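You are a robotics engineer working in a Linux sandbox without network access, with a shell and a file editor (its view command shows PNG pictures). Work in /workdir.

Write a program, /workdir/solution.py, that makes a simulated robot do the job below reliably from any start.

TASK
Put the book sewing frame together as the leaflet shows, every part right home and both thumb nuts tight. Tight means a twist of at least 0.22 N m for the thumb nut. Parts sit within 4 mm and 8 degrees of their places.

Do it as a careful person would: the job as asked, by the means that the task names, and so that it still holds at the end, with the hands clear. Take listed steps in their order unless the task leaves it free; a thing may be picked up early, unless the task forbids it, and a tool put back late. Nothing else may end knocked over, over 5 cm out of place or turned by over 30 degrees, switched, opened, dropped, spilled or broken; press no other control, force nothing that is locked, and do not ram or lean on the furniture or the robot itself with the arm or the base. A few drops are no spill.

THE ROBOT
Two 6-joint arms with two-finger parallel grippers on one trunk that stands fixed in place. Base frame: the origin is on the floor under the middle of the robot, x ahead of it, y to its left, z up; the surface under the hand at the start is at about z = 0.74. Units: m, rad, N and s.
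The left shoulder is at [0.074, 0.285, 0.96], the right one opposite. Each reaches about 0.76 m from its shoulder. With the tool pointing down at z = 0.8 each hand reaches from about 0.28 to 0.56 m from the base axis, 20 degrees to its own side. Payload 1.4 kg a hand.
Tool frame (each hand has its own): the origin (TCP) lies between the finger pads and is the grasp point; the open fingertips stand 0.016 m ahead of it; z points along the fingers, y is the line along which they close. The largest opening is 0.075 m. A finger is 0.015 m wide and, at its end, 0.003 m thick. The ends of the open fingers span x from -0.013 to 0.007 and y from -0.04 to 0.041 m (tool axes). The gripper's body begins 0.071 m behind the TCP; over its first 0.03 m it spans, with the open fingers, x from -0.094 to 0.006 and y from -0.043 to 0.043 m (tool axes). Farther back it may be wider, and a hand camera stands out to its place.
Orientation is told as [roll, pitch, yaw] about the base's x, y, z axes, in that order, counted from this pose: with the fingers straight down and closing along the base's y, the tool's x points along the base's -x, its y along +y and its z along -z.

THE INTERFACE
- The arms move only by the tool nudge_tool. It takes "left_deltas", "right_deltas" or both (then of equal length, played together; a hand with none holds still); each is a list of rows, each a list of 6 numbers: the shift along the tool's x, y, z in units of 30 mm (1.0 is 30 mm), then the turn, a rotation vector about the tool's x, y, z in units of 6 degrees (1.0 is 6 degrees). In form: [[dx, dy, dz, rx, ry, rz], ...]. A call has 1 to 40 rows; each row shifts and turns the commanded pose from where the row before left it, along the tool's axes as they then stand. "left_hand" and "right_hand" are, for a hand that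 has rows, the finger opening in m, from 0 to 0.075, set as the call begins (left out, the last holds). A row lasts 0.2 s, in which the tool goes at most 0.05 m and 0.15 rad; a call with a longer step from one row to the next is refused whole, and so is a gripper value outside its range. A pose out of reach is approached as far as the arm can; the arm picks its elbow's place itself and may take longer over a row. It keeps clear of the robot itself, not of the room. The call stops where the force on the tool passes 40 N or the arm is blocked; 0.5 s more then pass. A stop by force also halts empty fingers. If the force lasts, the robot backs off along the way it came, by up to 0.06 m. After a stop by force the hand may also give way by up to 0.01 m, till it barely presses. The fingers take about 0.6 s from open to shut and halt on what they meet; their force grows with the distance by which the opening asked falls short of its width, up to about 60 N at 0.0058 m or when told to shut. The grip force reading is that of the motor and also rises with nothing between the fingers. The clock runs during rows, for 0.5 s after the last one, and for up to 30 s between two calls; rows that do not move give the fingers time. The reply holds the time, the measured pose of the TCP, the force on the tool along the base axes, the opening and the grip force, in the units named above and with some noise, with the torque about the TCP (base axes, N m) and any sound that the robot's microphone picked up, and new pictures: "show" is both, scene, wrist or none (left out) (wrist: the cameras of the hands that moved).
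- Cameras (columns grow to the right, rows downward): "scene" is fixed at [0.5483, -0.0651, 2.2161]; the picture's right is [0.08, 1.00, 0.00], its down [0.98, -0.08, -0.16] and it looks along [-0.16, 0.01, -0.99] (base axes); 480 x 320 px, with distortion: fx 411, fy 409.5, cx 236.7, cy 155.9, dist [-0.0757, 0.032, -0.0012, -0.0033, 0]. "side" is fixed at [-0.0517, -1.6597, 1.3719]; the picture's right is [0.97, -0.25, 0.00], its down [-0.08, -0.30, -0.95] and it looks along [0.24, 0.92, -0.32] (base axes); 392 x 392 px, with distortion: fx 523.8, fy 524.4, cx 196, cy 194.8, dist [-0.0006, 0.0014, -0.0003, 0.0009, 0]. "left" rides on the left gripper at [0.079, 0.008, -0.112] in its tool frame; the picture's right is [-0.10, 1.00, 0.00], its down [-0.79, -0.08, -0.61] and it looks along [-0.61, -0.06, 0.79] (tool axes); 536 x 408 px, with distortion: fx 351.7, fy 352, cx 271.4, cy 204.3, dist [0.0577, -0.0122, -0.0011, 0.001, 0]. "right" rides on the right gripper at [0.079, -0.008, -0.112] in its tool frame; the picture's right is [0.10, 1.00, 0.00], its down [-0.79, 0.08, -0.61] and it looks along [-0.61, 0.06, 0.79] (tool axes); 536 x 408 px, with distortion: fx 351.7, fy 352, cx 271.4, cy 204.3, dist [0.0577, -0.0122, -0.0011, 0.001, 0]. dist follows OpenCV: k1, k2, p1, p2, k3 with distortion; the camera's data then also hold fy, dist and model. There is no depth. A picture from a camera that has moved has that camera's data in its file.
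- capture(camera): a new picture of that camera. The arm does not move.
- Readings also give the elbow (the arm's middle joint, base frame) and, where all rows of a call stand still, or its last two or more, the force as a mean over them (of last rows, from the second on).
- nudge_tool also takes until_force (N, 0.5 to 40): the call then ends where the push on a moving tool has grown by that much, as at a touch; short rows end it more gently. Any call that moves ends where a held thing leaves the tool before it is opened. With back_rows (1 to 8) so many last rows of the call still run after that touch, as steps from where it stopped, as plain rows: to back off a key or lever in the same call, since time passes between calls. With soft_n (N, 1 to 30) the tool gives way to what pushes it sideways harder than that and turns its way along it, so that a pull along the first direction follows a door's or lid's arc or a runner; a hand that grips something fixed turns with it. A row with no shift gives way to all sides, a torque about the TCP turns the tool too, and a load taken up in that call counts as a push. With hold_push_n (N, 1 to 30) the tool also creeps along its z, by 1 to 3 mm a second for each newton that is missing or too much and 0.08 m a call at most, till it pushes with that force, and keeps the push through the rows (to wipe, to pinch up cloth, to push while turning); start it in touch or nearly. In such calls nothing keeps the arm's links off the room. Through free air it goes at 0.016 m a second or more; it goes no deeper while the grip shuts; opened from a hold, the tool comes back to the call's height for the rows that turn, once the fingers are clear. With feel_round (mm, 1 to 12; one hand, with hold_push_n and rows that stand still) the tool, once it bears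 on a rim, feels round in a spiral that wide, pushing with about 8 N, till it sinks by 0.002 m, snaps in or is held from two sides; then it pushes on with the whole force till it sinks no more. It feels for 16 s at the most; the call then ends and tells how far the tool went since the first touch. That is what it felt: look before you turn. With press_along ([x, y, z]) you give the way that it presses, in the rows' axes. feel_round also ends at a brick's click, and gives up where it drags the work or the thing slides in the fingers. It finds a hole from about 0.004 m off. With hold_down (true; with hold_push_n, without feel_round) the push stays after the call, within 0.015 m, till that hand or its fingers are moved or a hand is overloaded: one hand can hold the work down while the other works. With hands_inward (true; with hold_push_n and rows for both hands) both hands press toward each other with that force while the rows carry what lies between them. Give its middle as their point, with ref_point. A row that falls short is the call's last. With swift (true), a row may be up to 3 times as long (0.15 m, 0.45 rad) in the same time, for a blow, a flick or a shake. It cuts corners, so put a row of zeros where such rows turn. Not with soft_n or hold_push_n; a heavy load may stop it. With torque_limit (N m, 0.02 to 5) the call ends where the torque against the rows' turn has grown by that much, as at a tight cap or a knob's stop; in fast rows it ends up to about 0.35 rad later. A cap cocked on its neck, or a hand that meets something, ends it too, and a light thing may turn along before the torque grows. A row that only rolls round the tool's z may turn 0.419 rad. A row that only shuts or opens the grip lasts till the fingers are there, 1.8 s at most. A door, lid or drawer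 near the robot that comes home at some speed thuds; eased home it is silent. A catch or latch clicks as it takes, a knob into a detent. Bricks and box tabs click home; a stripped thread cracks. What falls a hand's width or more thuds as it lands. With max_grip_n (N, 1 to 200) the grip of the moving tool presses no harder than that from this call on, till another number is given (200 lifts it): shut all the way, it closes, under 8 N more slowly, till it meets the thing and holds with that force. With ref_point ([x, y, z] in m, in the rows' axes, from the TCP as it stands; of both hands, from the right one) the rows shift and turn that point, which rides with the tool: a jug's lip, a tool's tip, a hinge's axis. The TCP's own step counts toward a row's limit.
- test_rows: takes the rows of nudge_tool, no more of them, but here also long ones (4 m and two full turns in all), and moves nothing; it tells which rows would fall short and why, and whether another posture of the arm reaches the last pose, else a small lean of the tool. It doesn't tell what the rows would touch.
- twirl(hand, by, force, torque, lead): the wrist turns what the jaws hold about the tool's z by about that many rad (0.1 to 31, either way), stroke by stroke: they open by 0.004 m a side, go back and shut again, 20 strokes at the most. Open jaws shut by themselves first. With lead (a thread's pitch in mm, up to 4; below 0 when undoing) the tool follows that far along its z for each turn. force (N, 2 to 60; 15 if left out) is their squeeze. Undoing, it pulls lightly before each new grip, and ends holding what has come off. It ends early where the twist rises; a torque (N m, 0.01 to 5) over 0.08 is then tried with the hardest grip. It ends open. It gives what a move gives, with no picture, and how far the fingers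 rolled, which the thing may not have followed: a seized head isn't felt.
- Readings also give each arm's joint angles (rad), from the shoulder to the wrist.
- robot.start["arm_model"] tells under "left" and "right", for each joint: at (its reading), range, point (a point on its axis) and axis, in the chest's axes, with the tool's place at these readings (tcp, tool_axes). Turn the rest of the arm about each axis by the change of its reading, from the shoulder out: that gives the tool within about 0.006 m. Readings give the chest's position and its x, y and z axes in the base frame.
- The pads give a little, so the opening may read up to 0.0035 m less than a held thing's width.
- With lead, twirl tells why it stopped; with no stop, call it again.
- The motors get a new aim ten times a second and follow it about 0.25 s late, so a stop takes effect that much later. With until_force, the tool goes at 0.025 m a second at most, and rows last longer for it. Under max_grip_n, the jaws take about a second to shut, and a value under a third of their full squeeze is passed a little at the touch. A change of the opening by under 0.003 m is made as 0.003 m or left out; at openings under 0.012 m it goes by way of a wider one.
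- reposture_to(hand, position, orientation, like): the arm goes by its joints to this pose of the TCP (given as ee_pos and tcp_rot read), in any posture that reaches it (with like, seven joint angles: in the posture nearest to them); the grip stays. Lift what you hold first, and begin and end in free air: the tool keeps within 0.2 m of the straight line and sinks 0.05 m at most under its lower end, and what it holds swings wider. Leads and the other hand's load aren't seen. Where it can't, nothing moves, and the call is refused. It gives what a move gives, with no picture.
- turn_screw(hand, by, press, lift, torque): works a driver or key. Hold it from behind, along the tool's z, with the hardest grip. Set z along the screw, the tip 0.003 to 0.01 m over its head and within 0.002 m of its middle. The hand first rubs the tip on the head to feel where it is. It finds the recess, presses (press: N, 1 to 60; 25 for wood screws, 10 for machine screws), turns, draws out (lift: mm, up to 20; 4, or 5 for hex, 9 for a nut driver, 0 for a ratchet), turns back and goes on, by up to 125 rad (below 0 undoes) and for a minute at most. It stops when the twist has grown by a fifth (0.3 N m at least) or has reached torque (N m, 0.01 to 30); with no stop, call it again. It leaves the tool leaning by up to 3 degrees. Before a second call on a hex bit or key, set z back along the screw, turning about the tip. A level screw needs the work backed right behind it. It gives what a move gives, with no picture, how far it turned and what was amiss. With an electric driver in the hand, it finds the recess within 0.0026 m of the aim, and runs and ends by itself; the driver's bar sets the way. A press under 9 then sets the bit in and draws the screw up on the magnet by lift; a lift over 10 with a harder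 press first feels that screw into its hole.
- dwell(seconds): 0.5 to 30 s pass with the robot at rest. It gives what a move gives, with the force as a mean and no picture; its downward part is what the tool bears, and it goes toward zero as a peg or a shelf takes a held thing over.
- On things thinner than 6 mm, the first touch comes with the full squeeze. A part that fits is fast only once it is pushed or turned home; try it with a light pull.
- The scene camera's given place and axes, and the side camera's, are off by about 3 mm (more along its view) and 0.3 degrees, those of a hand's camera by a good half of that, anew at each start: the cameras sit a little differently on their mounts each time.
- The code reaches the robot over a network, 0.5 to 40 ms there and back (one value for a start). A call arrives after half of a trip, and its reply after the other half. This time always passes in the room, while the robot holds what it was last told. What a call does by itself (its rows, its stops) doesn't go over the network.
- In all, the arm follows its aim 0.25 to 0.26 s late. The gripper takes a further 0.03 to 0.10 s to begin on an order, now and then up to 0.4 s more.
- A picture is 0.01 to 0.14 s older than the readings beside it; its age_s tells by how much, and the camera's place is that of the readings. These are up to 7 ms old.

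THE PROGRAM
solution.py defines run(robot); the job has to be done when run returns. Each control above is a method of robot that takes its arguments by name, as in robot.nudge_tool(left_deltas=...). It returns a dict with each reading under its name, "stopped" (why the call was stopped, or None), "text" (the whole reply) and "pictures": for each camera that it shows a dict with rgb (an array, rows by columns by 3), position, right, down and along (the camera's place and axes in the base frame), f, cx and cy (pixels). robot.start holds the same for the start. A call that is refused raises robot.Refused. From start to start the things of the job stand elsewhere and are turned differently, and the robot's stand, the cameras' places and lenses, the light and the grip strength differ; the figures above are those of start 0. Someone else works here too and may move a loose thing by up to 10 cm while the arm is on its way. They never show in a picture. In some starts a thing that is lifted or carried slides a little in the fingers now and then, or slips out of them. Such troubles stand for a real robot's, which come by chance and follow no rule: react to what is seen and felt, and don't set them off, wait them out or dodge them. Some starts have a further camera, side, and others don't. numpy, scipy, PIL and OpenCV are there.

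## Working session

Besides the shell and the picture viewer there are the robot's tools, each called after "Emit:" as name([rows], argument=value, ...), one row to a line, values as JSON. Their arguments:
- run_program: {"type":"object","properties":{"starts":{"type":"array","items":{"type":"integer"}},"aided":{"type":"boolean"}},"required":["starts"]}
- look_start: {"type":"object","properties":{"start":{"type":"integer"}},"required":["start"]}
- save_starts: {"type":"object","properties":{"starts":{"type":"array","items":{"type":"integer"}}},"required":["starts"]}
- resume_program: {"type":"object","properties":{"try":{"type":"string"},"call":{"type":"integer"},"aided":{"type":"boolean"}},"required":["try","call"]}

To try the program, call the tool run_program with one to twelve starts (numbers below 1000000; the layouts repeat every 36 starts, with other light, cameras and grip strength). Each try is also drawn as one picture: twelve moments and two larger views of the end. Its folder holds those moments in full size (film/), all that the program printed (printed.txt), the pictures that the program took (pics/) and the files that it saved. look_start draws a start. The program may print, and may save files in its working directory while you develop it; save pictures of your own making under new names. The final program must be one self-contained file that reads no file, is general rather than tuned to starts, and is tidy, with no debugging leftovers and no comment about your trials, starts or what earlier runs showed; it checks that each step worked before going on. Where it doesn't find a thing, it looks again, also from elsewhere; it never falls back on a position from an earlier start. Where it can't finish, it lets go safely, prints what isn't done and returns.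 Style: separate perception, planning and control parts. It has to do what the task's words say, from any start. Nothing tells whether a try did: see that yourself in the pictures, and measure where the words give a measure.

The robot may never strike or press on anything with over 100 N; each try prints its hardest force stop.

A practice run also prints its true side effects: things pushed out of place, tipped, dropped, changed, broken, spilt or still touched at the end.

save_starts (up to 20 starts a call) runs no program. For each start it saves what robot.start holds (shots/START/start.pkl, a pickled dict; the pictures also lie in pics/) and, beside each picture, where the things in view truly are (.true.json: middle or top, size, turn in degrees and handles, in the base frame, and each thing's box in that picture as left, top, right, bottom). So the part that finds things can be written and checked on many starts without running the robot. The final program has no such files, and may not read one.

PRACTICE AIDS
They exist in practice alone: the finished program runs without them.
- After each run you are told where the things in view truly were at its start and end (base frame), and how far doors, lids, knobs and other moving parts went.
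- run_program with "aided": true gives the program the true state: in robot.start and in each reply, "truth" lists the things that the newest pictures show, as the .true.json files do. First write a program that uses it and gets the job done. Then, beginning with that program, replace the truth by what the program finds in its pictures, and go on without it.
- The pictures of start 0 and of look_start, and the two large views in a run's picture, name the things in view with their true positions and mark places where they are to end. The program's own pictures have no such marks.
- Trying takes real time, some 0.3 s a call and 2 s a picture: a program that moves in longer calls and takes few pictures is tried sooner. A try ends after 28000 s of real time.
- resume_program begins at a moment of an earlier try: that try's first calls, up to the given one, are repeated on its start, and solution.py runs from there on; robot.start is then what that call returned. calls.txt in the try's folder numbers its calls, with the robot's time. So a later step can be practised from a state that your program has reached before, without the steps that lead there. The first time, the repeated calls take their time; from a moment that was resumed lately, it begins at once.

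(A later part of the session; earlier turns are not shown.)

Emit:
run_program(starts=[38,50,44,53,56,64,67,66,52,47,45,51], aided=true)

```text
start 38: the program ran to its end; ended at 339 s after 185 calls; force stops 0; side effects: none; picture: runs/034_start38/film.png
truly, at the start (base frame, m): frame bed middle [0.493, -0.008, 0.753], turned -85.0 degrees; tape anchor middle [0.435, 0.315, 0.773], turned -90.0 degrees; tape hanger middle [0.652, 0.327, 0.747], turned 36.0 degrees; tape anchor middle [0.435, 0.255, 0.773], turned -90.0 degrees; tape hanger middle [0.599, 0.22, 0.747], turned -78.0 degrees; tape anchor middle [0.439, -0.363, 0.773], turned -94.0 degrees; tape hanger middle [0.703, -0.413, 0.747], turned 153.0 degrees; tape anchor middle [0.444, -0.303, 0.773], turned -94.0 degrees; tape hanger middle [0.586, -0.251, 0.747], turned 62.0 degrees; upright middle [0.51, 0.377, 0.84], turned -90.0 degrees; height collar middle [0.437, 0.377, 0.778], turned -90.0 degrees; upright middle [0.51, -0.43, 0.84], turned -94.0 degrees; height collar middle [0.437, -0.425, 0.778], turned -94.0 degrees; crossbar middle [0.315, -0.001, 0.748], turned -74.0 degrees; thumb nut middle [0.348, 0.236, 0.749], turned -171.0 degrees; thumb nut middle [0.307, -0.288, 0.749], turned 22.0 degrees
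truly, at the end (base frame, m): frame bed middle [0.493, -0.008, 0.753], turned -85.0 degrees; tape anchor middle [0.435, 0.315, 0.773], turned -90.0 degrees; tape hanger middle [0.308, 0.526, 0.747], turned -172.0 degrees; tape anchor middle [0.435, 0.255, 0.773], turned -90.0 degrees; tape hanger middle [0.599, 0.22, 0.747], turned -78.0 degrees; tape anchor middle [0.439, -0.363, 0.773], turned -94.0 degrees; tape hanger middle [0.322, -0.437, 0.747], turned 132.0 degrees; tape anchor middle [0.444, -0.303, 0.773], turned -94.0 degrees; tape hanger middle [0.354, -0.234, 0.747], turned 39.0 degrees; upright middle [0.51, 0.377, 0.84], turned -90.0 degrees; height collar middle [0.437, 0.377, 0.778], turned -90.0 degrees; upright middle [0.51, -0.43, 0.84], turned -94.0 degrees; height collar middle [0.437, -0.425, 0.778], turned -94.0 degrees; crossbar middle [0.308, 0.024, 0.748], turned -87.0 degrees; thumb nut middle [0.348, 0.236, 0.749], turned -171.0 degrees; thumb nut middle [0.307, -0.288, 0.749], turned 22.0 degrees

start 50: the program ran to its end; ended at 813 s after 465 calls; force stops 0; side effects: none; picture: runs/034_start50/film.png
truly, at the start (base frame, m): frame bed middle [0.512, 0.049, 0.753], turned -63.0 degrees; tape anchor middle [0.499, 0.364, 0.773], turned -95.0 degrees; tape hanger middle [0.379, 0.39, 0.747], turned 168.0 degrees; tape anchor middle [0.494, 0.305, 0.773], turned -95.0 degrees; tape hanger middle [0.711, 0.455, 0.747], turned -10.0 degrees; tape anchor middle [0.465, -0.246, 0.773], turned -99.0 degrees; tape hanger middle [0.718, -0.296, 0.747], turned 173.0 degrees; tape anchor middle [0.475, -0.187, 0.773], turned -99.0 degrees; tape hanger middle [0.65, -0.205, 0.747], turned 3.0 degrees; upright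 middle [0.579, 0.42, 0.84], turned -95.0 degrees; height collar middle [0.506, 0.426, 0.778], turned -95.0 degrees; upright middle [0.529, -0.319, 0.84], turned -99.0 degrees; height collar middle [0.457, -0.307, 0.778], turned -99.0 degrees; crossbar middle [0.333, -0.012, 0.748], turned -90.0 degrees; thumb nut middle [0.654, 0.346, 0.749], turned -25.0 degrees; thumb nut middle [0.375, -0.237, 0.749], turned -1.0 degrees
truly, at the end (base frame, m): frame bed middle [0.512, 0.049, 0.753], turned -63.0 degrees; tape anchor middle [0.499, 0.364, 0.773], turned -95.0 degrees; tape hanger middle [0.348, 0.441, 0.747], turned -179.0 degrees; tape anchor middle [0.494, 0.305, 0.773], turned -95.0 degrees; tape hanger middle [0.352, 0.518, 0.749], turned 22.0 degrees; tape anchor middle [0.465, -0.246, 0.773], turned -99.0 degrees; tape hanger middle [0.332, -0.425, 0.749], turned -52.0 degrees; tape anchor middle [0.475, -0.187, 0.773], turned -99.0 degrees; tape hanger middle [0.443, -0.413, 0.747], turned 127.0 degrees; upright middle [0.579, 0.42, 0.84], turned -95.0 degrees; height collar middle [0.506, 0.426, 0.778], turned -95.0 degrees; upright middle [0.529, -0.319, 0.84], turned -99.0 degrees; height collar middle [0.457, -0.307, 0.778], turned -99.0 degrees; crossbar middle [0.399, 0.38, 0.748], turned 80.0 degrees; thumb nut middle [0.654, 0.346, 0.749], turned -25.0 degrees; thumb nut middle [0.366, -0.382, 0.749], turned -18.0 degrees

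start 44: the program ran to its end; ended at 423 s after 233 calls; force stops 0; side effects: none; picture: runs/034_start44/film.png
truly, at the start (base frame, m): frame bed middle [0.577, 0.147, 0.753], turned 86.0 degrees; tape anchor middle [0.478, 0.481, 0.773], turned -85.0 degrees; tape hanger middle [0.679, 0.454, 0.747], turned -156.0 degrees; tape anchor middle [0.483, 0.422, 0.773], turned -85.0 degrees; tape hanger middle [0.514, 0.637, 0.747], turned -104.0 degrees; tape anchor middle [0.485, -0.195, 0.773], turned -98.0 degrees; tape hanger middle [0.451, -0.006, 0.747], turned 173.0 degrees; tape anchor middle [0.493, -0.136, 0.773], turned -98.0 degrees; tape hanger middle [0.309, 0.041, 0.742], turned 94.0 degrees; upright middle [0.547, 0.55, 0.84], turned -85.0 degrees; height collar middle [0.474, 0.543, 0.778], turned -85.0 degrees; upright middle [0.55, -0.267, 0.84], turned -98.0 degrees; height collar middle [0.478, -0.257, 0.778], turned -98.0 degrees; crossbar middle [0.409, 0.221, 0.748], turned 87.0 degrees; thumb nut middle [0.356, 0.493, 0.749], turned 144.0 degrees; thumb nut middle [0.39, 0.031, 0.749], turned -81.0 degrees
truly, at the end (base frame, m): frame bed middle [0.577, 0.147, 0.753], turned 86.0 degrees; tape anchor middle [0.478, 0.481, 0.773], turned -85.0 degrees; tape hanger middle [0.373, 0.361, 0.747], turned -145.0 degrees; tape anchor middle [0.483, 0.422, 0.773], turned -85.0 degrees; tape hanger middle [0.514, 0.637, 0.747], turned -104.0 degrees; tape anchor middle [0.485, -0.195, 0.773], turned -98.0 degrees; tape hanger middle [0.386, -0.165, 0.747], turned 75.0 degrees; tape anchor middle [0.493, -0.136, 0.773], turned -98.0 degrees; tape hanger middle [0.309, 0.041, 0.742], turned 94.0 degrees; upright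 middle [0.547, 0.55, 0.84], turned -85.0 degrees; height collar middle [0.474, 0.543, 0.778], turned -85.0 degrees; upright middle [0.55, -0.267, 0.84], turned -98.0 degrees; height collar middle [0.478, -0.257, 0.778], turned -98.0 degrees; crossbar middle [0.416, 0.458, 0.748], turned -84.0 degrees; thumb nut middle [0.356, 0.493, 0.749], turned 144.0 degrees; thumb nut middle [0.381, -0.251, 0.749], turned 178.0 degrees

start 53: the program ran to its end; ended at 310 s after 151 calls; force stops 0; side effects: none; picture: runs/034_start53/film.png
truly, at the start (base frame, m): frame bed middle [0.525, 0.071, 0.753], turned 98.0 degrees; tape anchor middle [0.485, 0.365, 0.773], turned -90.0 degrees; tape hanger middle [0.688, 0.303, 0.747], turned 16.0 degrees; tape anchor middle [0.485, 0.305, 0.773], turned -90.0 degrees; tape hanger middle [0.375, 0.135, 0.747], turned 108.0 degrees; tape anchor middle [0.5, -0.296, 0.773], turned -88.0 degrees; tape hanger middle [0.649, -0.177, 0.747], turned -25.0 degrees; tape anchor middle [0.498, -0.236, 0.773], turned -88.0 degrees; tape hanger middle [0.423, -0.339, 0.747], turned 16.0 degrees; upright middle [0.56, 0.427, 0.84], turned -90.0 degrees; height collar middle [0.487, 0.427, 0.778], turned -90.0 degrees; upright middle [0.578, -0.355, 0.84], turned -88.0 degrees; height collar middle [0.505, -0.358, 0.778], turned -88.0 degrees; crossbar middle [0.329, 0.116, 0.748], turned 88.0 degrees; thumb nut middle [0.418, 0.322, 0.749], turned -93.0 degrees; thumb nut middle [0.423, -0.231, 0.749], turned 103.0 degrees
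truly, at the end (base frame, m): frame bed middle [0.525, 0.071, 0.753], turned 98.0 degrees; tape anchor middle [0.485, 0.365, 0.773], turned -90.0 degrees; tape hanger middle [0.343, 0.436, 0.747], turned -178.0 degrees; tape anchor middle [0.485, 0.305, 0.773], turned -90.0 degrees; tape hanger middle [0.384, 0.269, 0.747], turned 52.0 degrees; tape anchor middle [0.5, -0.296, 0.773], turned -88.0 degrees; tape hanger middle [0.361, -0.18, 0.747], turned -129.0 degrees; tape anchor middle [0.498, -0.236, 0.773], turned -88.0 degrees; tape hanger middle [0.423, -0.339, 0.747], turned 16.0 degrees; upright middle [0.56, 0.427, 0.84], turned -90.0 degrees; height collar middle [0.487, 0.427, 0.778], turned -90.0 degrees; upright middle [0.578, -0.355, 0.84], turned -88.0 degrees; height collar middle [0.505, -0.358, 0.778], turned -88.0 degrees; crossbar middle [0.435, 0.474, 0.748], turned -125.0 degrees; thumb nut middle [0.418, 0.322, 0.749], turned -93.0 degrees; thumb nut middle [0.423, -0.231, 0.749], turned 103.0 degrees

start 56: the program ran to its end; ended at 288 s after 152 calls; force stops 0; side effects: none; picture: runs/034_start56/film.png
truly, at the start (base frame, m): frame bed middle [0.602, 0.004, 0.753], turned -83.0 degrees; tape anchor middle [0.465, 0.326, 0.773], turned -86.0 degrees; tape hanger middle [0.671, 0.369, 0.747], turned -129.0 degrees; tape anchor middle [0.47, 0.267, 0.773], turned -86.0 degrees; tape hanger middle [0.426, 0.178, 0.747], turned 172.0 degrees; tape anchor middle [0.45, -0.337, 0.773], turned -78.0 degrees; tape hanger middle [0.337, -0.088, 0.747], turned 81.0 degrees; tape anchor middle [0.438, -0.279, 0.773], turned -78.0 degrees; tape hanger middle [0.672, -0.227, 0.747], turned 6.0 degrees; upright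 middle [0.535, 0.394, 0.84], turned -86.0 degrees; height collar middle [0.463, 0.388, 0.778], turned -86.0 degrees; upright middle [0.536, -0.383, 0.84], turned -78.0 degrees; height collar middle [0.464, -0.398, 0.778], turned -78.0 degrees; crossbar middle [0.423, -0.023, 0.748], turned 96.0 degrees; thumb nut middle [0.368, 0.334, 0.749], turned -59.0 degrees; thumb nut middle [0.362, -0.242, 0.749], turned 93.0 degrees
truly, at the end (base frame, m): frame bed middle [0.602, 0.004, 0.753], turned -83.0 degrees; tape anchor middle [0.465, 0.326, 0.773], turned -86.0 degrees; tape hanger middle [0.358, 0.563, 0.747], turned 16.0 degrees; tape anchor middle [0.47, 0.267, 0.773], turned -86.0 degrees; tape hanger middle [0.344, 0.255, 0.747], turned -157.0 degrees; tape anchor middle [0.45, -0.337, 0.773], turned -78.0 degrees; tape hanger middle [0.352, -0.144, 0.747], turned 37.0 degrees; tape anchor middle [0.438, -0.279, 0.773], turned -78.0 degrees; tape hanger middle [0.399, -0.407, 0.747], turned 11.0 degrees; upright middle [0.535, 0.394, 0.84], turned -86.0 degrees; height collar middle [0.463, 0.388, 0.778], turned -86.0 degrees; upright middle [0.536, -0.383, 0.84], turned -78.0 degrees; height collar middle [0.464, -0.398, 0.778], turned -78.0 degrees; crossbar middle [0.442, 0.491, 0.748], turned -137.0 degrees; thumb nut middle [0.368, 0.334, 0.749], turned -59.0 degrees; thumb nut middle [0.362, -0.242, 0.749], turned 93.0 degrees

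start 64: the program ran to its end; ended at 422 s after 221 calls; force stops 1, the hardest at 40 N; side effects: none; picture: runs/034_start64/film.png
truly, at the start (base frame, m): frame bed middle [0.595, 0.027, 0.753], turned -103.0 degrees; tape anchor middle [0.495, 0.32, 0.773], turned -93.0 degrees; tape hanger middle [0.562, 0.481, 0.747], turned 24.0 degrees; tape anchor middle [0.492, 0.26, 0.773], turned -93.0 degrees; tape hanger middle [0.693, 0.329, 0.747], turned -176.0 degrees; tape anchor middle [0.44, -0.375, 0.773], turned -68.0 degrees; tape hanger middle [0.556, -0.346, 0.747], turned -154.0 degrees; tape anchor middle [0.418, -0.32, 0.773], turned -68.0 degrees; tape hanger middle [0.33, -0.203, 0.747], turned -11.0 degrees; upright middle [0.572, 0.378, 0.84], turned -93.0 degrees; height collar middle [0.499, 0.381, 0.778], turned -93.0 degrees; upright middle [0.533, -0.405, 0.84], turned -68.0 degrees; height collar middle [0.465, -0.432, 0.778], turned -68.0 degrees; crossbar middle [0.442, -0.063, 0.748], turned -91.0 degrees; thumb nut middle [0.424, 0.369, 0.749], turned 143.0 degrees; thumb nut middle [0.372, -0.036, 0.749], turned -62.0 degrees
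truly, at the end (base frame, m): frame bed middle [0.595, 0.027, 0.753], turned -103.0 degrees; tape anchor middle [0.495, 0.32, 0.773], turned -93.0 degrees; tape anchor middle [0.492, 0.26, 0.773], turned -93.0 degrees; tape hanger middle [0.366, 0.312, 0.749], turned -173.0 degrees; tape anchor middle [0.44, -0.376, 0.773], turned -68.0 degrees; tape hanger middle [0.373, -0.579, 0.747], turned -65.0 degrees; tape anchor middle [0.418, -0.32, 0.773], turned -68.0 degrees; tape hanger middle [0.33, -0.203, 0.747], turned -11.0 degrees; upright middle [0.572, 0.378, 0.84], turned -93.0 degrees; height collar middle [0.499, 0.381, 0.778], turned -93.0 degrees; upright middle [0.533, -0.406, 0.84], turned -68.0 degrees; height collar middle [0.465, -0.433, 0.778], turned -68.0 degrees; crossbar middle [0.402, -0.44, 0.748], turned 111.0 degrees; thumb nut middle [0.424, 0.369, 0.749], turned 143.0 degrees; thumb nut middle [0.36, 0.149, 0.749], turned -46.0 degrees; parts stand middle [0.475, -0.362, 0.754], turned -68.0 degrees

start 67: the program ran to its end; ended at 499 s after 287 calls; force stops 0; side effects: none; picture: runs/034_start67/film.png
truly, at the start (base frame, m): frame bed middle [0.595, -0.002, 0.753], turned -107.0 degrees; tape anchor middle [0.423, 0.331, 0.773], turned -68.0 degrees; tape hanger middle [0.687, 0.252, 0.747], turned 160.0 degrees; tape anchor middle [0.446, 0.275, 0.773], turned -68.0 degrees; tape hanger middle [0.519, 0.241, 0.749], turned -102.0 degrees; tape anchor middle [0.506, -0.31, 0.773], turned -95.0 degrees; tape hanger middle [0.35, -0.143, 0.747], turned -39.0 degrees; tape anchor middle [0.512, -0.25, 0.773], turned -95.0 degrees; tape hanger middle [0.427, -0.409, 0.747], turned 135.0 degrees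; upright middle [0.468, 0.417, 0.84], turned -68.0 degrees; height collar middle [0.401, 0.389, 0.778], turned -68.0 degrees; upright middle [0.575, -0.378, 0.84], turned -95.0 degrees; height collar middle [0.502, -0.372, 0.778], turned -95.0 degrees; crossbar middle [0.406, -0.017, 0.748], turned 90.0 degrees; thumb nut middle [0.37, 0.196, 0.749], turned 83.0 degrees; thumb nut middle [0.349, -0.247, 0.749], turned -9.0 degrees
truly, at the end (base frame, m): frame bed middle [0.595, -0.002, 0.753], turned -107.0 degrees; tape anchor middle [0.423, 0.331, 0.773], turned -68.0 degrees; tape hanger middle [0.346, 0.465, 0.749], turned -15.0 degrees; tape anchor middle [0.446, 0.275, 0.773], turned -68.0 degrees; tape hanger middle [0.373, 0.278, 0.749], turned -162.0 degrees; tape anchor middle [0.506, -0.31, 0.773], turned -95.0 degrees; tape hanger middle [0.426, 0.175, 0.747], turned 113.0 degrees; tape anchor middle [0.512, -0.25, 0.773], turned -95.0 degrees; tape hanger middle [0.427, -0.409, 0.747], turned 135.0 degrees; upright middle [0.468, 0.417, 0.84], turned -68.0 degrees; height collar middle [0.401, 0.389, 0.778], turned -68.0 degrees; upright middle [0.575, -0.378, 0.84], turned -95.0 degrees; height collar middle [0.502, -0.372, 0.778], turned -95.0 degrees; crossbar middle [0.479, -0.478, 0.748], turned 13.0 degrees; thumb nut middle [0.37, 0.196, 0.749], turned 83.0 degrees; thumb nut middle [0.349, -0.247, 0.749], turned -9.0 degrees

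start 66: the program ran to its end; ended at 240 s after 114 calls; force stops 0; side effects: none; picture: runs/034_start66/film.png
truly, at the start (base frame, m): frame bed middle [0.471, 0.045, 0.753], turned -96.0 degrees; tape anchor middle [0.309, 0.389, 0.773], turned -100.0 degrees; tape hanger middle [0.318, 0.06, 0.747], turned -33.0 degrees; tape anchor middle [0.299, 0.33, 0.773], turned -100.0 degrees; tape hanger middle [0.458, 0.295, 0.747], turned 90.0 degrees; tape anchor middle [0.378, -0.261, 0.773], turned -89.0 degrees; tape hanger middle [0.344, -0.172, 0.768], turned -150.0 degrees; tape anchor middle [0.376, -0.201, 0.773], turned -89.0 degrees; tape hanger middle [0.442, -0.15, 0.747], turned 81.0 degrees; upright middle [0.394, 0.437, 0.84], turned -100.0 degrees; height collar middle [0.322, 0.45, 0.778], turned -100.0 degrees; upright middle [0.454, -0.321, 0.84], turned -89.0 degrees; height collar middle [0.381, -0.323, 0.778], turned -89.0 degrees; crossbar middle [0.248, 0.069, 0.748], turned 85.0 degrees; thumb nut middle [0.335, 0.166, 0.749], turned 51.0 degrees; thumb nut middle [0.277, -0.174, 0.749], turned 60.0 degrees
truly, at the end (base frame, m): frame bed middle [0.471, 0.045, 0.753], turned -96.0 degrees; tape anchor middle [0.309, 0.389, 0.773], turned -100.0 degrees; tape hanger middle [0.318, 0.06, 0.747], turned -33.0 degrees; tape anchor middle [0.299, 0.33, 0.773], turned -100.0 degrees; tape hanger middle [0.298, 0.528, 0.747], turned -151.0 degrees; tape anchor middle [0.378, -0.261, 0.773], turned -89.0 degrees; tape hanger middle [0.344, -0.172, 0.768], turned -150.0 degrees; tape anchor middle [0.376, -0.201, 0.773], turned -89.0 degrees; tape hanger middle [0.329, -0.464, 0.747], turned -21.0 degrees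; upright middle [0.394, 0.437, 0.84], turned -100.0 degrees; height collar middle [0.322, 0.45, 0.778], turned -100.0 degrees; upright middle [0.454, -0.321, 0.84], turned -89.0 degrees; height collar middle [0.381, -0.323, 0.778], turned -89.0 degrees; crossbar middle [0.248, 0.069, 0.748], turned 85.0 degrees; thumb nut middle [0.335, 0.166, 0.749], turned 51.0 degrees; thumb nut middle [0.277, -0.174, 0.749], turned 60.0 degrees

start 52: the program ran to its end; ended at 645 s after 299 calls; force stops 0; side effects: none; picture: runs/034_start52/film.png
truly, at the start (base frame, m): frame bed middle [0.473, -0.008, 0.753], turned -90.0 degrees; tape anchor middle [0.374, 0.345, 0.773], turned -90.0 degrees; tape hanger middle [0.58, 0.213, 0.747], turned -14.0 degrees; tape anchor middle [0.375, 0.285, 0.773], turned -90.0 degrees; tape hanger middle [0.485, 0.203, 0.747], turned -101.0 degrees; tape anchor middle [0.392, -0.343, 0.773], turned -57.0 degrees; tape hanger middle [0.258, -0.248, 0.747], turned 57.0 degrees; tape anchor middle [0.359, -0.293, 0.773], turned -57.0 degrees; tape hanger middle [0.384, -0.235, 0.768], turned 63.0 degrees; upright middle [0.449, 0.407, 0.84], turned -90.0 degrees; height collar middle [0.376, 0.407, 0.778], turned -90.0 degrees; upright middle [0.488, -0.354, 0.84], turned -57.0 degrees; height collar middle [0.427, -0.394, 0.778], turned -57.0 degrees; crossbar middle [0.322, 0.033, 0.748], turned -91.0 degrees; thumb nut middle [0.266, 0.2, 0.749], turned 179.0 degrees; thumb nut middle [0.258, -0.172, 0.749], turned -91.0 degrees
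truly, at the end (base frame, m): frame bed middle [0.473, -0.008, 0.753], turned -90.0 degrees; tape anchor middle [0.374, 0.345, 0.773], turned -90.0 degrees; tape hanger middle [0.58, 0.213, 0.747], turned -14.0 degrees; tape anchor middle [0.375, 0.285, 0.773], turned -90.0 degrees; tape hanger middle [0.266, 0.511, 0.747], turned -116.0 degrees; tape anchor middle [0.392, -0.343, 0.773], turned -57.0 degrees; tape hanger middle [0.258, -0.248, 0.747], turned 57.0 degrees; tape anchor middle [0.359, -0.293, 0.773], turned -57.0 degrees; tape hanger middle [0.384, -0.235, 0.768], turned 63.0 degrees; upright middle [0.449, 0.407, 0.84], turned -90.0 degrees; height collar middle [0.376, 0.407, 0.778], turned -90.0 degrees; upright middle [0.488, -0.354, 0.84], turned -57.0 degrees; height collar middle [0.427, -0.394, 0.778], turned -57.0 degrees; crossbar middle [0.322, 0.033, 0.748], turned -91.0 degrees; thumb nut middle [0.266, 0.2, 0.749], turned 179.0 degrees; thumb nut middle [0.258, -0.172, 0.749], turned -91.0 degrees

start 47: the program ran to its end; ended at 303 s after 183 calls; force stops 0; side effects: none; picture: runs/034_start47/film.png
truly, at the start (base frame, m): frame bed middle [0.557, 0.083, 0.753], turned -93.0 degrees; tape anchor middle [0.524, 0.446, 0.773], turned -121.0 degrees; tape hanger middle [0.384, 0.307, 0.747], turned -75.0 degrees; tape anchor middle [0.493, 0.395, 0.773], turned -121.0 degrees; tape hanger middle [0.409, 0.163, 0.747], turned 14.0 degrees; tape anchor middle [0.466, -0.272, 0.773], turned -80.0 degrees; tape hanger middle [0.438, -0.091, 0.747], turned 169.0 degrees; tape anchor middle [0.455, -0.213, 0.773], turned -80.0 degrees; tape hanger middle [0.326, -0.112, 0.747], turned -79.0 degrees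; upright middle [0.62, 0.461, 0.84], turned -121.0 degrees; height collar middle [0.557, 0.498, 0.778], turned -121.0 degrees; upright middle [0.55, -0.321, 0.84], turned -80.0 degrees; height collar middle [0.478, -0.333, 0.778], turned -80.0 degrees; crossbar middle [0.33, 0.098, 0.748], turned -77.0 degrees; thumb nut middle [0.404, 0.385, 0.749], turned -26.0 degrees; thumb nut middle [0.438, -0.002, 0.749], turned 179.0 degrees
truly, at the end (base frame, m): frame bed middle [0.557, 0.083, 0.753], turned -93.0 degrees; tape anchor middle [0.524, 0.446, 0.773], turned -121.0 degrees; tape hanger middle [0.403, 0.296, 0.747], turned -174.0 degrees; tape anchor middle [0.493, 0.395, 0.773], turned -121.0 degrees; tape hanger middle [0.332, 0.462, 0.747], turned -142.0 degrees; tape anchor middle [0.466, -0.272, 0.773], turned -80.0 degrees; tape hanger middle [0.371, -0.259, 0.747], turned 15.0 degrees; tape anchor middle [0.455, -0.213, 0.773], turned -80.0 degrees; tape hanger middle [0.345, -0.184, 0.747], turned -139.0 degrees; upright middle [0.62, 0.461, 0.84], turned -121.0 degrees; height collar middle [0.557, 0.498, 0.778], turned -121.0 degrees; upright middle [0.55, -0.321, 0.84], turned -80.0 degrees; height collar middle [0.478, -0.333, 0.778], turned -80.0 degrees; crossbar middle [0.319, 0.08, 0.748], turned -94.0 degrees; thumb nut middle [0.404, 0.385, 0.749], turned -26.0 degrees; thumb nut middle [0.318, -0.111, 0.749], turned 149.0 degrees

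start 45: the program ran to its end; ended at 193 s after 101 calls; force stops 0; side effects: none; picture: runs/034_start45/film.png
truly, at the start (base frame, m): frame bed middle [0.443, 0.07, 0.753], turned -88.0 degrees; tape anchor middle [0.29, 0.387, 0.773], turned -74.0 degrees; tape hanger middle [0.466, 0.323, 0.747], turned 130.0 degrees; tape anchor middle [0.306, 0.329, 0.773], turned -74.0 degrees; tape hanger middle [0.314, 0.234, 0.747], turned -118.0 degrees; tape anchor middle [0.298, -0.282, 0.773], turned -77.0 degrees; tape hanger middle [0.195, -0.157, 0.747], turned -166.0 degrees; tape anchor middle [0.284, -0.224, 0.773], turned -77.0 degrees; tape hanger middle [0.491, -0.288, 0.747], turned 42.0 degrees; upright middle [0.345, 0.467, 0.84], turned -74.0 degrees; height collar middle [0.275, 0.447, 0.778], turned -74.0 degrees; upright middle [0.385, -0.325, 0.84], turned -77.0 degrees; height collar middle [0.314, -0.342, 0.778], turned -77.0 degrees; crossbar middle [0.283, 0.004, 0.748], turned -80.0 degrees; thumb nut middle [0.249, 0.199, 0.749], turned -163.0 degrees; thumb nut middle [0.474, -0.165, 0.749], turned 175.0 degrees
truly, at the end (base frame, m): frame bed middle [0.443, 0.07, 0.753], turned -88.0 degrees; tape anchor middle [0.29, 0.387, 0.773], turned -74.0 degrees; tape hanger middle [0.3, 0.57, 0.747], turned -139.0 degrees; tape anchor middle [0.306, 0.329, 0.773], turned -74.0 degrees; tape hanger middle [0.326, 0.107, 0.747], turned -29.0 degrees; tape anchor middle [0.298, -0.282, 0.773], turned -77.0 degrees; tape hanger middle [0.353, -0.497, 0.747], turned -9.0 degrees; tape anchor middle [0.284, -0.224, 0.773], turned -77.0 degrees; tape hanger middle [0.491, -0.288, 0.747], turned 42.0 degrees; upright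 middle [0.345, 0.467, 0.84], turned -74.0 degrees; height collar middle [0.275, 0.447, 0.778], turned -74.0 degrees; upright middle [0.385, -0.325, 0.84], turned -77.0 degrees; height collar middle [0.314, -0.342, 0.778], turned -77.0 degrees; crossbar middle [0.283, 0.004, 0.748], turned -80.0 degrees; thumb nut middle [0.249, 0.199, 0.749], turned -163.0 degrees; thumb nut middle [0.474, -0.165, 0.749], turned 175.0 degrees

start 51: the program ran to its end; ended at 323 s after 181 calls; force stops 0; side effects: none; picture: runs/034_start51/film.png
truly, at the start (base frame, m): frame bed middle [0.585, 0.084, 0.753], turned -76.0 degrees; tape anchor middle [0.485, 0.365, 0.773], turned -90.0 degrees; tape hanger middle [0.491, 0.499, 0.747], turned 123.0 degrees; tape anchor middle [0.485, 0.305, 0.773], turned -90.0 degrees; tape hanger middle [0.356, 0.23, 0.747], turned 129.0 degrees; tape anchor middle [0.472, -0.279, 0.773], turned -94.0 degrees; tape hanger middle [0.371, -0.259, 0.747], turned 141.0 degrees; tape anchor middle [0.476, -0.219, 0.773], turned -94.0 degrees; tape hanger middle [0.682, -0.305, 0.747], turned 103.0 degrees; upright middle [0.56, 0.427, 0.84], turned -90.0 degrees; height collar middle [0.487, 0.427, 0.778], turned -90.0 degrees; upright middle [0.543, -0.346, 0.84], turned -94.0 degrees; height collar middle [0.47, -0.341, 0.778], turned -94.0 degrees; crossbar middle [0.423, 0.012, 0.748], turned -94.0 degrees; thumb nut middle [0.643, 0.32, 0.749], turned -24.0 degrees; thumb nut middle [0.353, -0.113, 0.749], turned 32.0 degrees
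truly, at the end (base frame, m): frame bed middle [0.585, 0.084, 0.753], turned -76.0 degrees; tape anchor middle [0.485, 0.365, 0.773], turned -90.0 degrees; tape hanger middle [0.367, 0.435, 0.747], turned -175.0 degrees; tape anchor middle [0.485, 0.305, 0.773], turned -90.0 degrees; tape hanger middle [0.356, 0.23, 0.747], turned 129.0 degrees; tape anchor middle [0.472, -0.279, 0.773], turned -94.0 degrees; tape hanger middle [0.371, -0.259, 0.747], turned 141.0 degrees; tape anchor middle [0.476, -0.219, 0.773], turned -94.0 degrees; tape hanger middle [0.365, -0.402, 0.749], turned -1.0 degrees; upright middle [0.56, 0.427, 0.84], turned -90.0 degrees; height collar middle [0.487, 0.427, 0.778], turned -90.0 degrees; upright middle [0.543, -0.346, 0.84], turned -94.0 degrees; height collar middle [0.47, -0.341, 0.778], turned -94.0 degrees; crossbar middle [0.421, 0.427, 0.748], turned 84.0 degrees; thumb nut middle [0.643, 0.32, 0.749], turned -24.0 degrees; thumb nut middle [0.363, -0.199, 0.749], turned 27.0 degrees
```

```bash
cd /workdir; for r in runs/034*; do echo "## $r"; grep -E "SETBACK|!! [0-9]|FAILED|CRASH|= step 2 lay|risk [1-9]" -A0 $r/log.txt | grep -v '^--' | sed -E 's/ real [0-9]+//; s/the commanded pose.*one//' | cut -c1-135; done
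```

```text
## runs/034_start38
= step 2 lay_out c94 t200
  > pick c94 p32 hanger[ 704 -415  747] right w0.014 risk 2.3 askew 39 cost 6.2 endtilt 0.78
## runs/034_start44
  !! SETBACK c90 p31 a hanger cannot be found ['survey', 'find_missing']
= step 2 lay_out c141 t290
  > pick c184 p58 hanger[683 452 747] left w0.014 risk 2.3 askew 56 cost 6.0 endtilt 0.69
## runs/034_start45
= step 2 lay_out c34 t90
  > pick c34 p13 hanger[ 196 -157  747] right w0.014 risk 2 askew 30 cost 4.6 endtilt -0.21
## runs/034_start47
= step 2 lay_out c38 t99
  !! 69 nudge_tool ['heard: thud', 'stopped in row 6 (right hand): the held thing left the tool; ']
  !! SETBACK c69 p22 the right arm stopped: stopped in row 6 (right hand): the held thing left the tool;  ['move_aside', 'put_down', 'g
## runs/034_start50
= step 2 lay_out c82 t190
  > pick c82 p28 hanger[ 719 -296  747] right w0.014 risk 2.3 askew 49 cost 6.7 endtilt 0.86
  !! SETBACK c108 p33 the hanger is not where it was ['move_aside', 'put_down']
  > pick c134 p40 hanger[ 651 -205  747] right w0.014 risk 2.3 askew 56 cost 5.8 endtilt 0.70
  !! 172 nudge_tool ['stopped in row 7 (right hand): the held thing left the tool; ']
  !! SETBACK c172 p48 the right arm stopped: stopped in row 7 (right hand): the held thing left the tool;  ['move_aside', 'put_down', '
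  > pick c203 p54 hanger[712 456 747] left w0.014 risk 2.3 askew 79 cost 7.1 endtilt -0.13
  !! 219 nudge_tool ['stopped in row 15 (left hand): the held thing left the tool; ']
  !! SETBACK c219 p57 the left arm stopped: stopped in row 15 (left hand): the held thing left the tool;  ['move_aside', 'put_down', 'g
  !! SETBACK c292 p79 a hanger cannot be found ['recover', 'find_missing']
  !! SETBACK c300 p81 the hanger is not where it was ['move_aside', 'pick', 'grasp', 'reach_for']
  !! SETBACK c308 p83 the hanger is not where it was ['move_aside', 'pick', 'grasp', 'reach_for']
  !! SETBACK c316 p85 the hanger is not where it was ['lay_out', 'persist', 'persist', 'move_aside', 'pick', 'grasp', 'reach_for']
  !! 334 nudge_tool ['stopped in row 6 (right hand): the held thing left the tool; ']
  !! SETBACK c334 p89 the right arm stopped: stopped in row 6 (right hand): the held thing left the tool;  ['move_aside', 'put_down', '
  !! SETBACK c366 p96 the hanger is not where it was ['move_aside', 'pick', 'grasp', 'reach_for']
  !! SETBACK c395 p102 the hanger is not where it was ['move_aside', 'put_down']
  !! SETBACK c441 p114 the hanger is not where it was ['move_aside', 'put_down']
## runs/034_start51
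= step 2 lay_out c38 t96
  > pick c38 p14 hanger[ 684 -307  747] right w0.014 risk 2 askew 28 cost 4.4 endtilt 0.72
  !! SETBACK c87 p24 the hanger is not where it was ['move_aside', 'put_down']
## runs/034_start52
  !! SETBACK c96 p32 a hanger cannot be found ['survey', 'find_missing']
  !! SETBACK c162 p53 a hanger cannot be found ['recover', 'find_missing']
  !! SETBACK c224 p73 a hanger cannot be found ['recover', 'find_missing']
= step 2 lay_out c278 t608
## runs/034_start53
= step 2 lay_out c63 t161
## runs/034_start56
= step 2 lay_out c44 t107
## runs/034_start64
= step 2 lay_out c71 t185
  > pick c71 p24 hanger[ 555 -346  747] right w0.014 risk 2.3 askew 71 cost 6.7 endtilt 0.13
  !! SETBACK c88 p26 the fingers missed their part ['move_aside', 'pick', 'grasp', 'squeeze']
  > pick c88 p26 hanger[ 555 -348  747] right w0.014 risk 2.3 askew 71 cost 7.8 endtilt 0.08
  !! 99 nudge_tool ['stops so far: 1, the hardest at 40 N', 'stopped in row 3 (right hand): the force on the tool passed its limit at 4
  !! 100 nudge_tool ['stops so far: 1, the hardest at 40 N']
  !! 102 nudge_tool ['stops so far: 1, the hardest at 40 N']
  !! 103 reposture_to ['stops so far: 1, the hardest at 40 N']
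  !! 105 nudge_tool ['stops so far: 1, the hardest at 40 N']
  !! 106 nudge_tool ['stops so far: 1, the hardest at 40 N']
  !! 107 nudge_tool ['stops so far: 1, the hardest at 40 N']
  !! 108 nudge_tool ['stops so far: 1, the hardest at 40 N']
  !! 109 nudge_tool ['stops so far: 1, the hardest at 40 N']
  !! 110 nudge_tool ['stops so far: 1, the hardest at 40 N']
  !! 111 nudge_tool ['stops so far: 1, the hardest at 40 N']
  !! 112 reposture_to ['stops so far: 1, the hardest at 40 N']
  !! SETBACK c113 p31 the hanger is not where it was ['move_aside', 'put_down']
  !! 114 nudge_tool ['stops so far: 1, the hardest at 40 N']
  !! 115 reposture_to ['stops so far: 1, the hardest at 40 N']
  !! 117 nudge_tool ['stops so far: 1, the hardest at 40 N']
  !! 118 reposture_to ['stops so far: 1, the hardest at 40 N']
  !! 120 nudge_tool ['stops so far: 1, the hardest at 40 N']
  !! 121 reposture_to ['stops so far: 1, the hardest at 40 N']
  !! 123 nudge_tool ['stops so far: 1, the hardest at 40 N']
  !! 125 nudge_tool ['stops so far: 1, the hardest at 40 N']
  !! 126 reposture_to ['stops so far: 1, the hardest at 40 N']
  !! 128 nudge_tool ['stops so far: 1, the hardest at 40 N']
  !! 129 nudge_tool ['stops so far: 1, the hardest at 40 N']
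  !! 130 reposture_to ['stops so far: 1, the hardest at 40 N']
  !! 132 nudge_tool ['stops so far: 1, the hardest at 40 N']
  !! 134 nudge_tool ['stops so far: 1, the hardest at 40 N']
  !! 135 nudge_tool ['stops so far: 1, the hardest at 40 N']
  !! 136 nudge_tool ['stops so far: 1, the hardest at 40 N']
  !! 137 nudge_tool ['stops so far: 1, the hardest at 40 N']
  !! 138 nudge_tool ['stops so far: 1, the hardest at 40 N']
  !! 140 nudge_tool ['stops so far: 1, the hardest at 40 N']
  !! 141 reposture_to ['stops so far: 1, the hardest at 40 N']
  !! 143 nudge_tool ['stops so far: 1, the hardest at 40 N']
  !! 144 nudge_tool ['stops so far: 1, the hardest at 40 N']
  !! 145 nudge_tool ['stops so far: 1, the hardest at 40 N']
  !! 146 nudge_tool ['stops so far: 1, the hardest at 40 N']
  !! 147 nudge_tool ['stops so far: 1, the hardest at 40 N']
  !! 149 nudge_tool ['stops so far: 1, the hardest at 40 N']
  !! 150 nudge_tool ['stops so far: 1, the hardest at 40 N']
  !! 151 nudge_tool ['stops so far: 1, the hardest at 40 N']
  !! 152 reposture_to ['stops so far: 1, the hardest at 40 N']
  !! 154 nudge_tool ['stops so far: 1, the hardest at 40 N']
  !! 156 nudge_tool ['stops so far: 1, the hardest at 40 N']
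  !! 157 nudge_tool ['stops so far: 1, the hardest at 40 N']
  !! 158 nudge_tool ['stops so far: 1, the hardest at 40 N']
  !! 159 nudge_tool ['stops so far: 1, the hardest at 40 N']
  !! 160 nudge_tool ['stops so far: 1, the hardest at 40 N']
  !! 161 nudge_tool ['stops so far: 1, the hardest at 40 N']
  !! 163 nudge_tool ['stops so far: 1, the hardest at 40 N']
  !! 164 reposture_to ['stops so far: 1, the hardest at 40 N']
  !! 166 nudge_tool ['stops so far: 1, the hardest at 40 N']
  !! 167 nudge_tool ['stops so far: 1, the hardest at 40 N']
  !! 168 nudge_tool ['stops so far: 1, the hardest at 40 N']
  !! 169 nudge_tool ['stops so far: 1, the hardest at 40 N']
  !! 170 nudge_tool ['stops so far: 1, the hardest at 40 N']
  > pick c171 p46 hanger[693 328 747] left w0.014 risk 2.3 askew 79 cost 6.3 endtilt -0.36
  !! 172 nudge_tool ['stops so far: 1, the hardest at 40 N']
  !! 173 nudge_tool ['stops so far: 1, the hardest at 40 N']
  !! 174 reposture_to ['stops so far: 1, the hardest at 40 N']
  !! 176 nudge_tool ['stops so far: 1, the hardest at 40 N']
  !! 178 nudge_tool ['stops so far: 1, the hardest at 40 N']
  !! 179 nudge_tool ['stops so far: 1, the hardest at 40 N']
  !! 180 nudge_tool ['stops so far: 1, the hardest at 40 N']
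  !! 181 nudge_tool ['stops so far: 1, the hardest at 40 N']
  !! 182 nudge_tool ['stops so far: 1, the hardest at 40 N']
  !! 183 nudge_tool ['stops so far: 1, the hardest at 40 N']
  !! 184 nudge_tool ['stops so far: 1, the hardest at 40 N']
  !! 186 nudge_tool ['stops so far: 1, the hardest at 40 N']
  !! 187 reposture_to ['stops so far: 1, the hardest at 40 N']
  !! 189 nudge_tool ['stops so far: 1, the hardest at 40 N']
  !! 190 nudge_tool ['stops so far: 1, the hardest at 40 N']
  !! 191 nudge_tool ['stops so far: 1, the hardest at 40 N']
  !! 192 nudge_tool ['stops so far: 1, the hardest at 40 N']
  !! 193 nudge_tool ['stops so far: 1, the hardest at 40 N']
  !! 194 nudge_tool ['stops so far: 1, the hardest at 40 N']
  !! 195 nudge_tool ['stops so far: 1, the hardest at 40 N']
  !! 196 reposture_to ['stops so far: 1, the hardest at 40 N']
  !! 198 nudge_tool ['stops so far: 1, the hardest at 40 N']
  !! 199 nudge_tool ['stops so far: 1, the hardest at 40 N']
  !! 200 nudge_tool ['stops so far: 1, the hardest at 40 N']
  !! 201 nudge_tool ['stops so far: 1, the hardest at 40 N']
  !! 202 reposture_to ['stops so far: 1, the hardest at 40 N']
  !! 204 nudge_tool ['stops so far: 1, the hardest at 40 N']
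  !! 206 nudge_tool ['stops so far: 1, the hardest at 40 N']
  !! 207 nudge_tool ['stops so far: 1, the hardest at 40 N']
  !! 208 nudge_tool ['stops so far: 1, the hardest at 40 N']
  !! 209 nudge_tool ['stops so far: 1, the hardest at 40 N']
  !! 210 nudge_tool ['stops so far: 1, the hardest at 40 N']
  !! 211 nudge_tool ['stops so far: 1, the hardest at 40 N']
  !! 213 nudge_tool ['stops so far: 1, the hardest at 40 N']
  !! 214 reposture_to ['stops so far: 1, the hardest at 40 N']
  !! 216 nudge_tool ['stops so far: 1, the hardest at 40 N']
  !! 217 nudge_tool ['stops so far: 1, the hardest at 40 N']
  !! 218 nudge_tool ['stops so far: 1, the hardest at 40 N']
  !! 219 nudge_tool ['stops so far: 1, the hardest at 40 N']
  !! 220 nudge_tool ['stops so far: 1, the hardest at 40 N']
## runs/034_start66
= step 2 lay_out c67 t159
  > pick c67 p23 hanger[ 445 -150  747] right w0.014 risk 2.3 askew 70 cost 5.8 endtilt 0.14
## runs/034_start67
= step 2 lay_out c60 t150
  !! SETBACK c106 p30 the hanger is not where it was ['move_aside', 'put_down']
  > pick c123 p36 hanger[688 254 747] left w0.014 risk 2.3 askew 49 cost 5.3 endtilt 0.73
  !! SETBACK c148 p41 the hanger is not where it was ['move_aside', 'put_down']
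  !! SETBACK c157 p44 the hanger is not where it was ['move_aside', 'pick', 'grasp', 'reach_for']
  !! SETBACK c167 p47 the hanger is not where it was ['move_aside', 'pick', 'grasp', 'reach_for']
  !! SETBACK c175 p49 the hanger is not where it was ['move_aside', 'pick', 'grasp', 'reach_for']
  !! SETBACK c185 p52 the hanger is not where it was ['lay_out', 'persist', 'persist', 'move_aside', 'pick', 'grasp', 'reach_for']
  !! SETBACK c217 p59 the hanger is not where it was ['move_aside', 'put_down']
  !! SETBACK c248 p66 the hanger is not where it was ['move_aside', 'put_down']
  !! SETBACK c261 p70 the hanger is not where it was ['move_aside', 'pick', 'grasp', 'reach_for']
```

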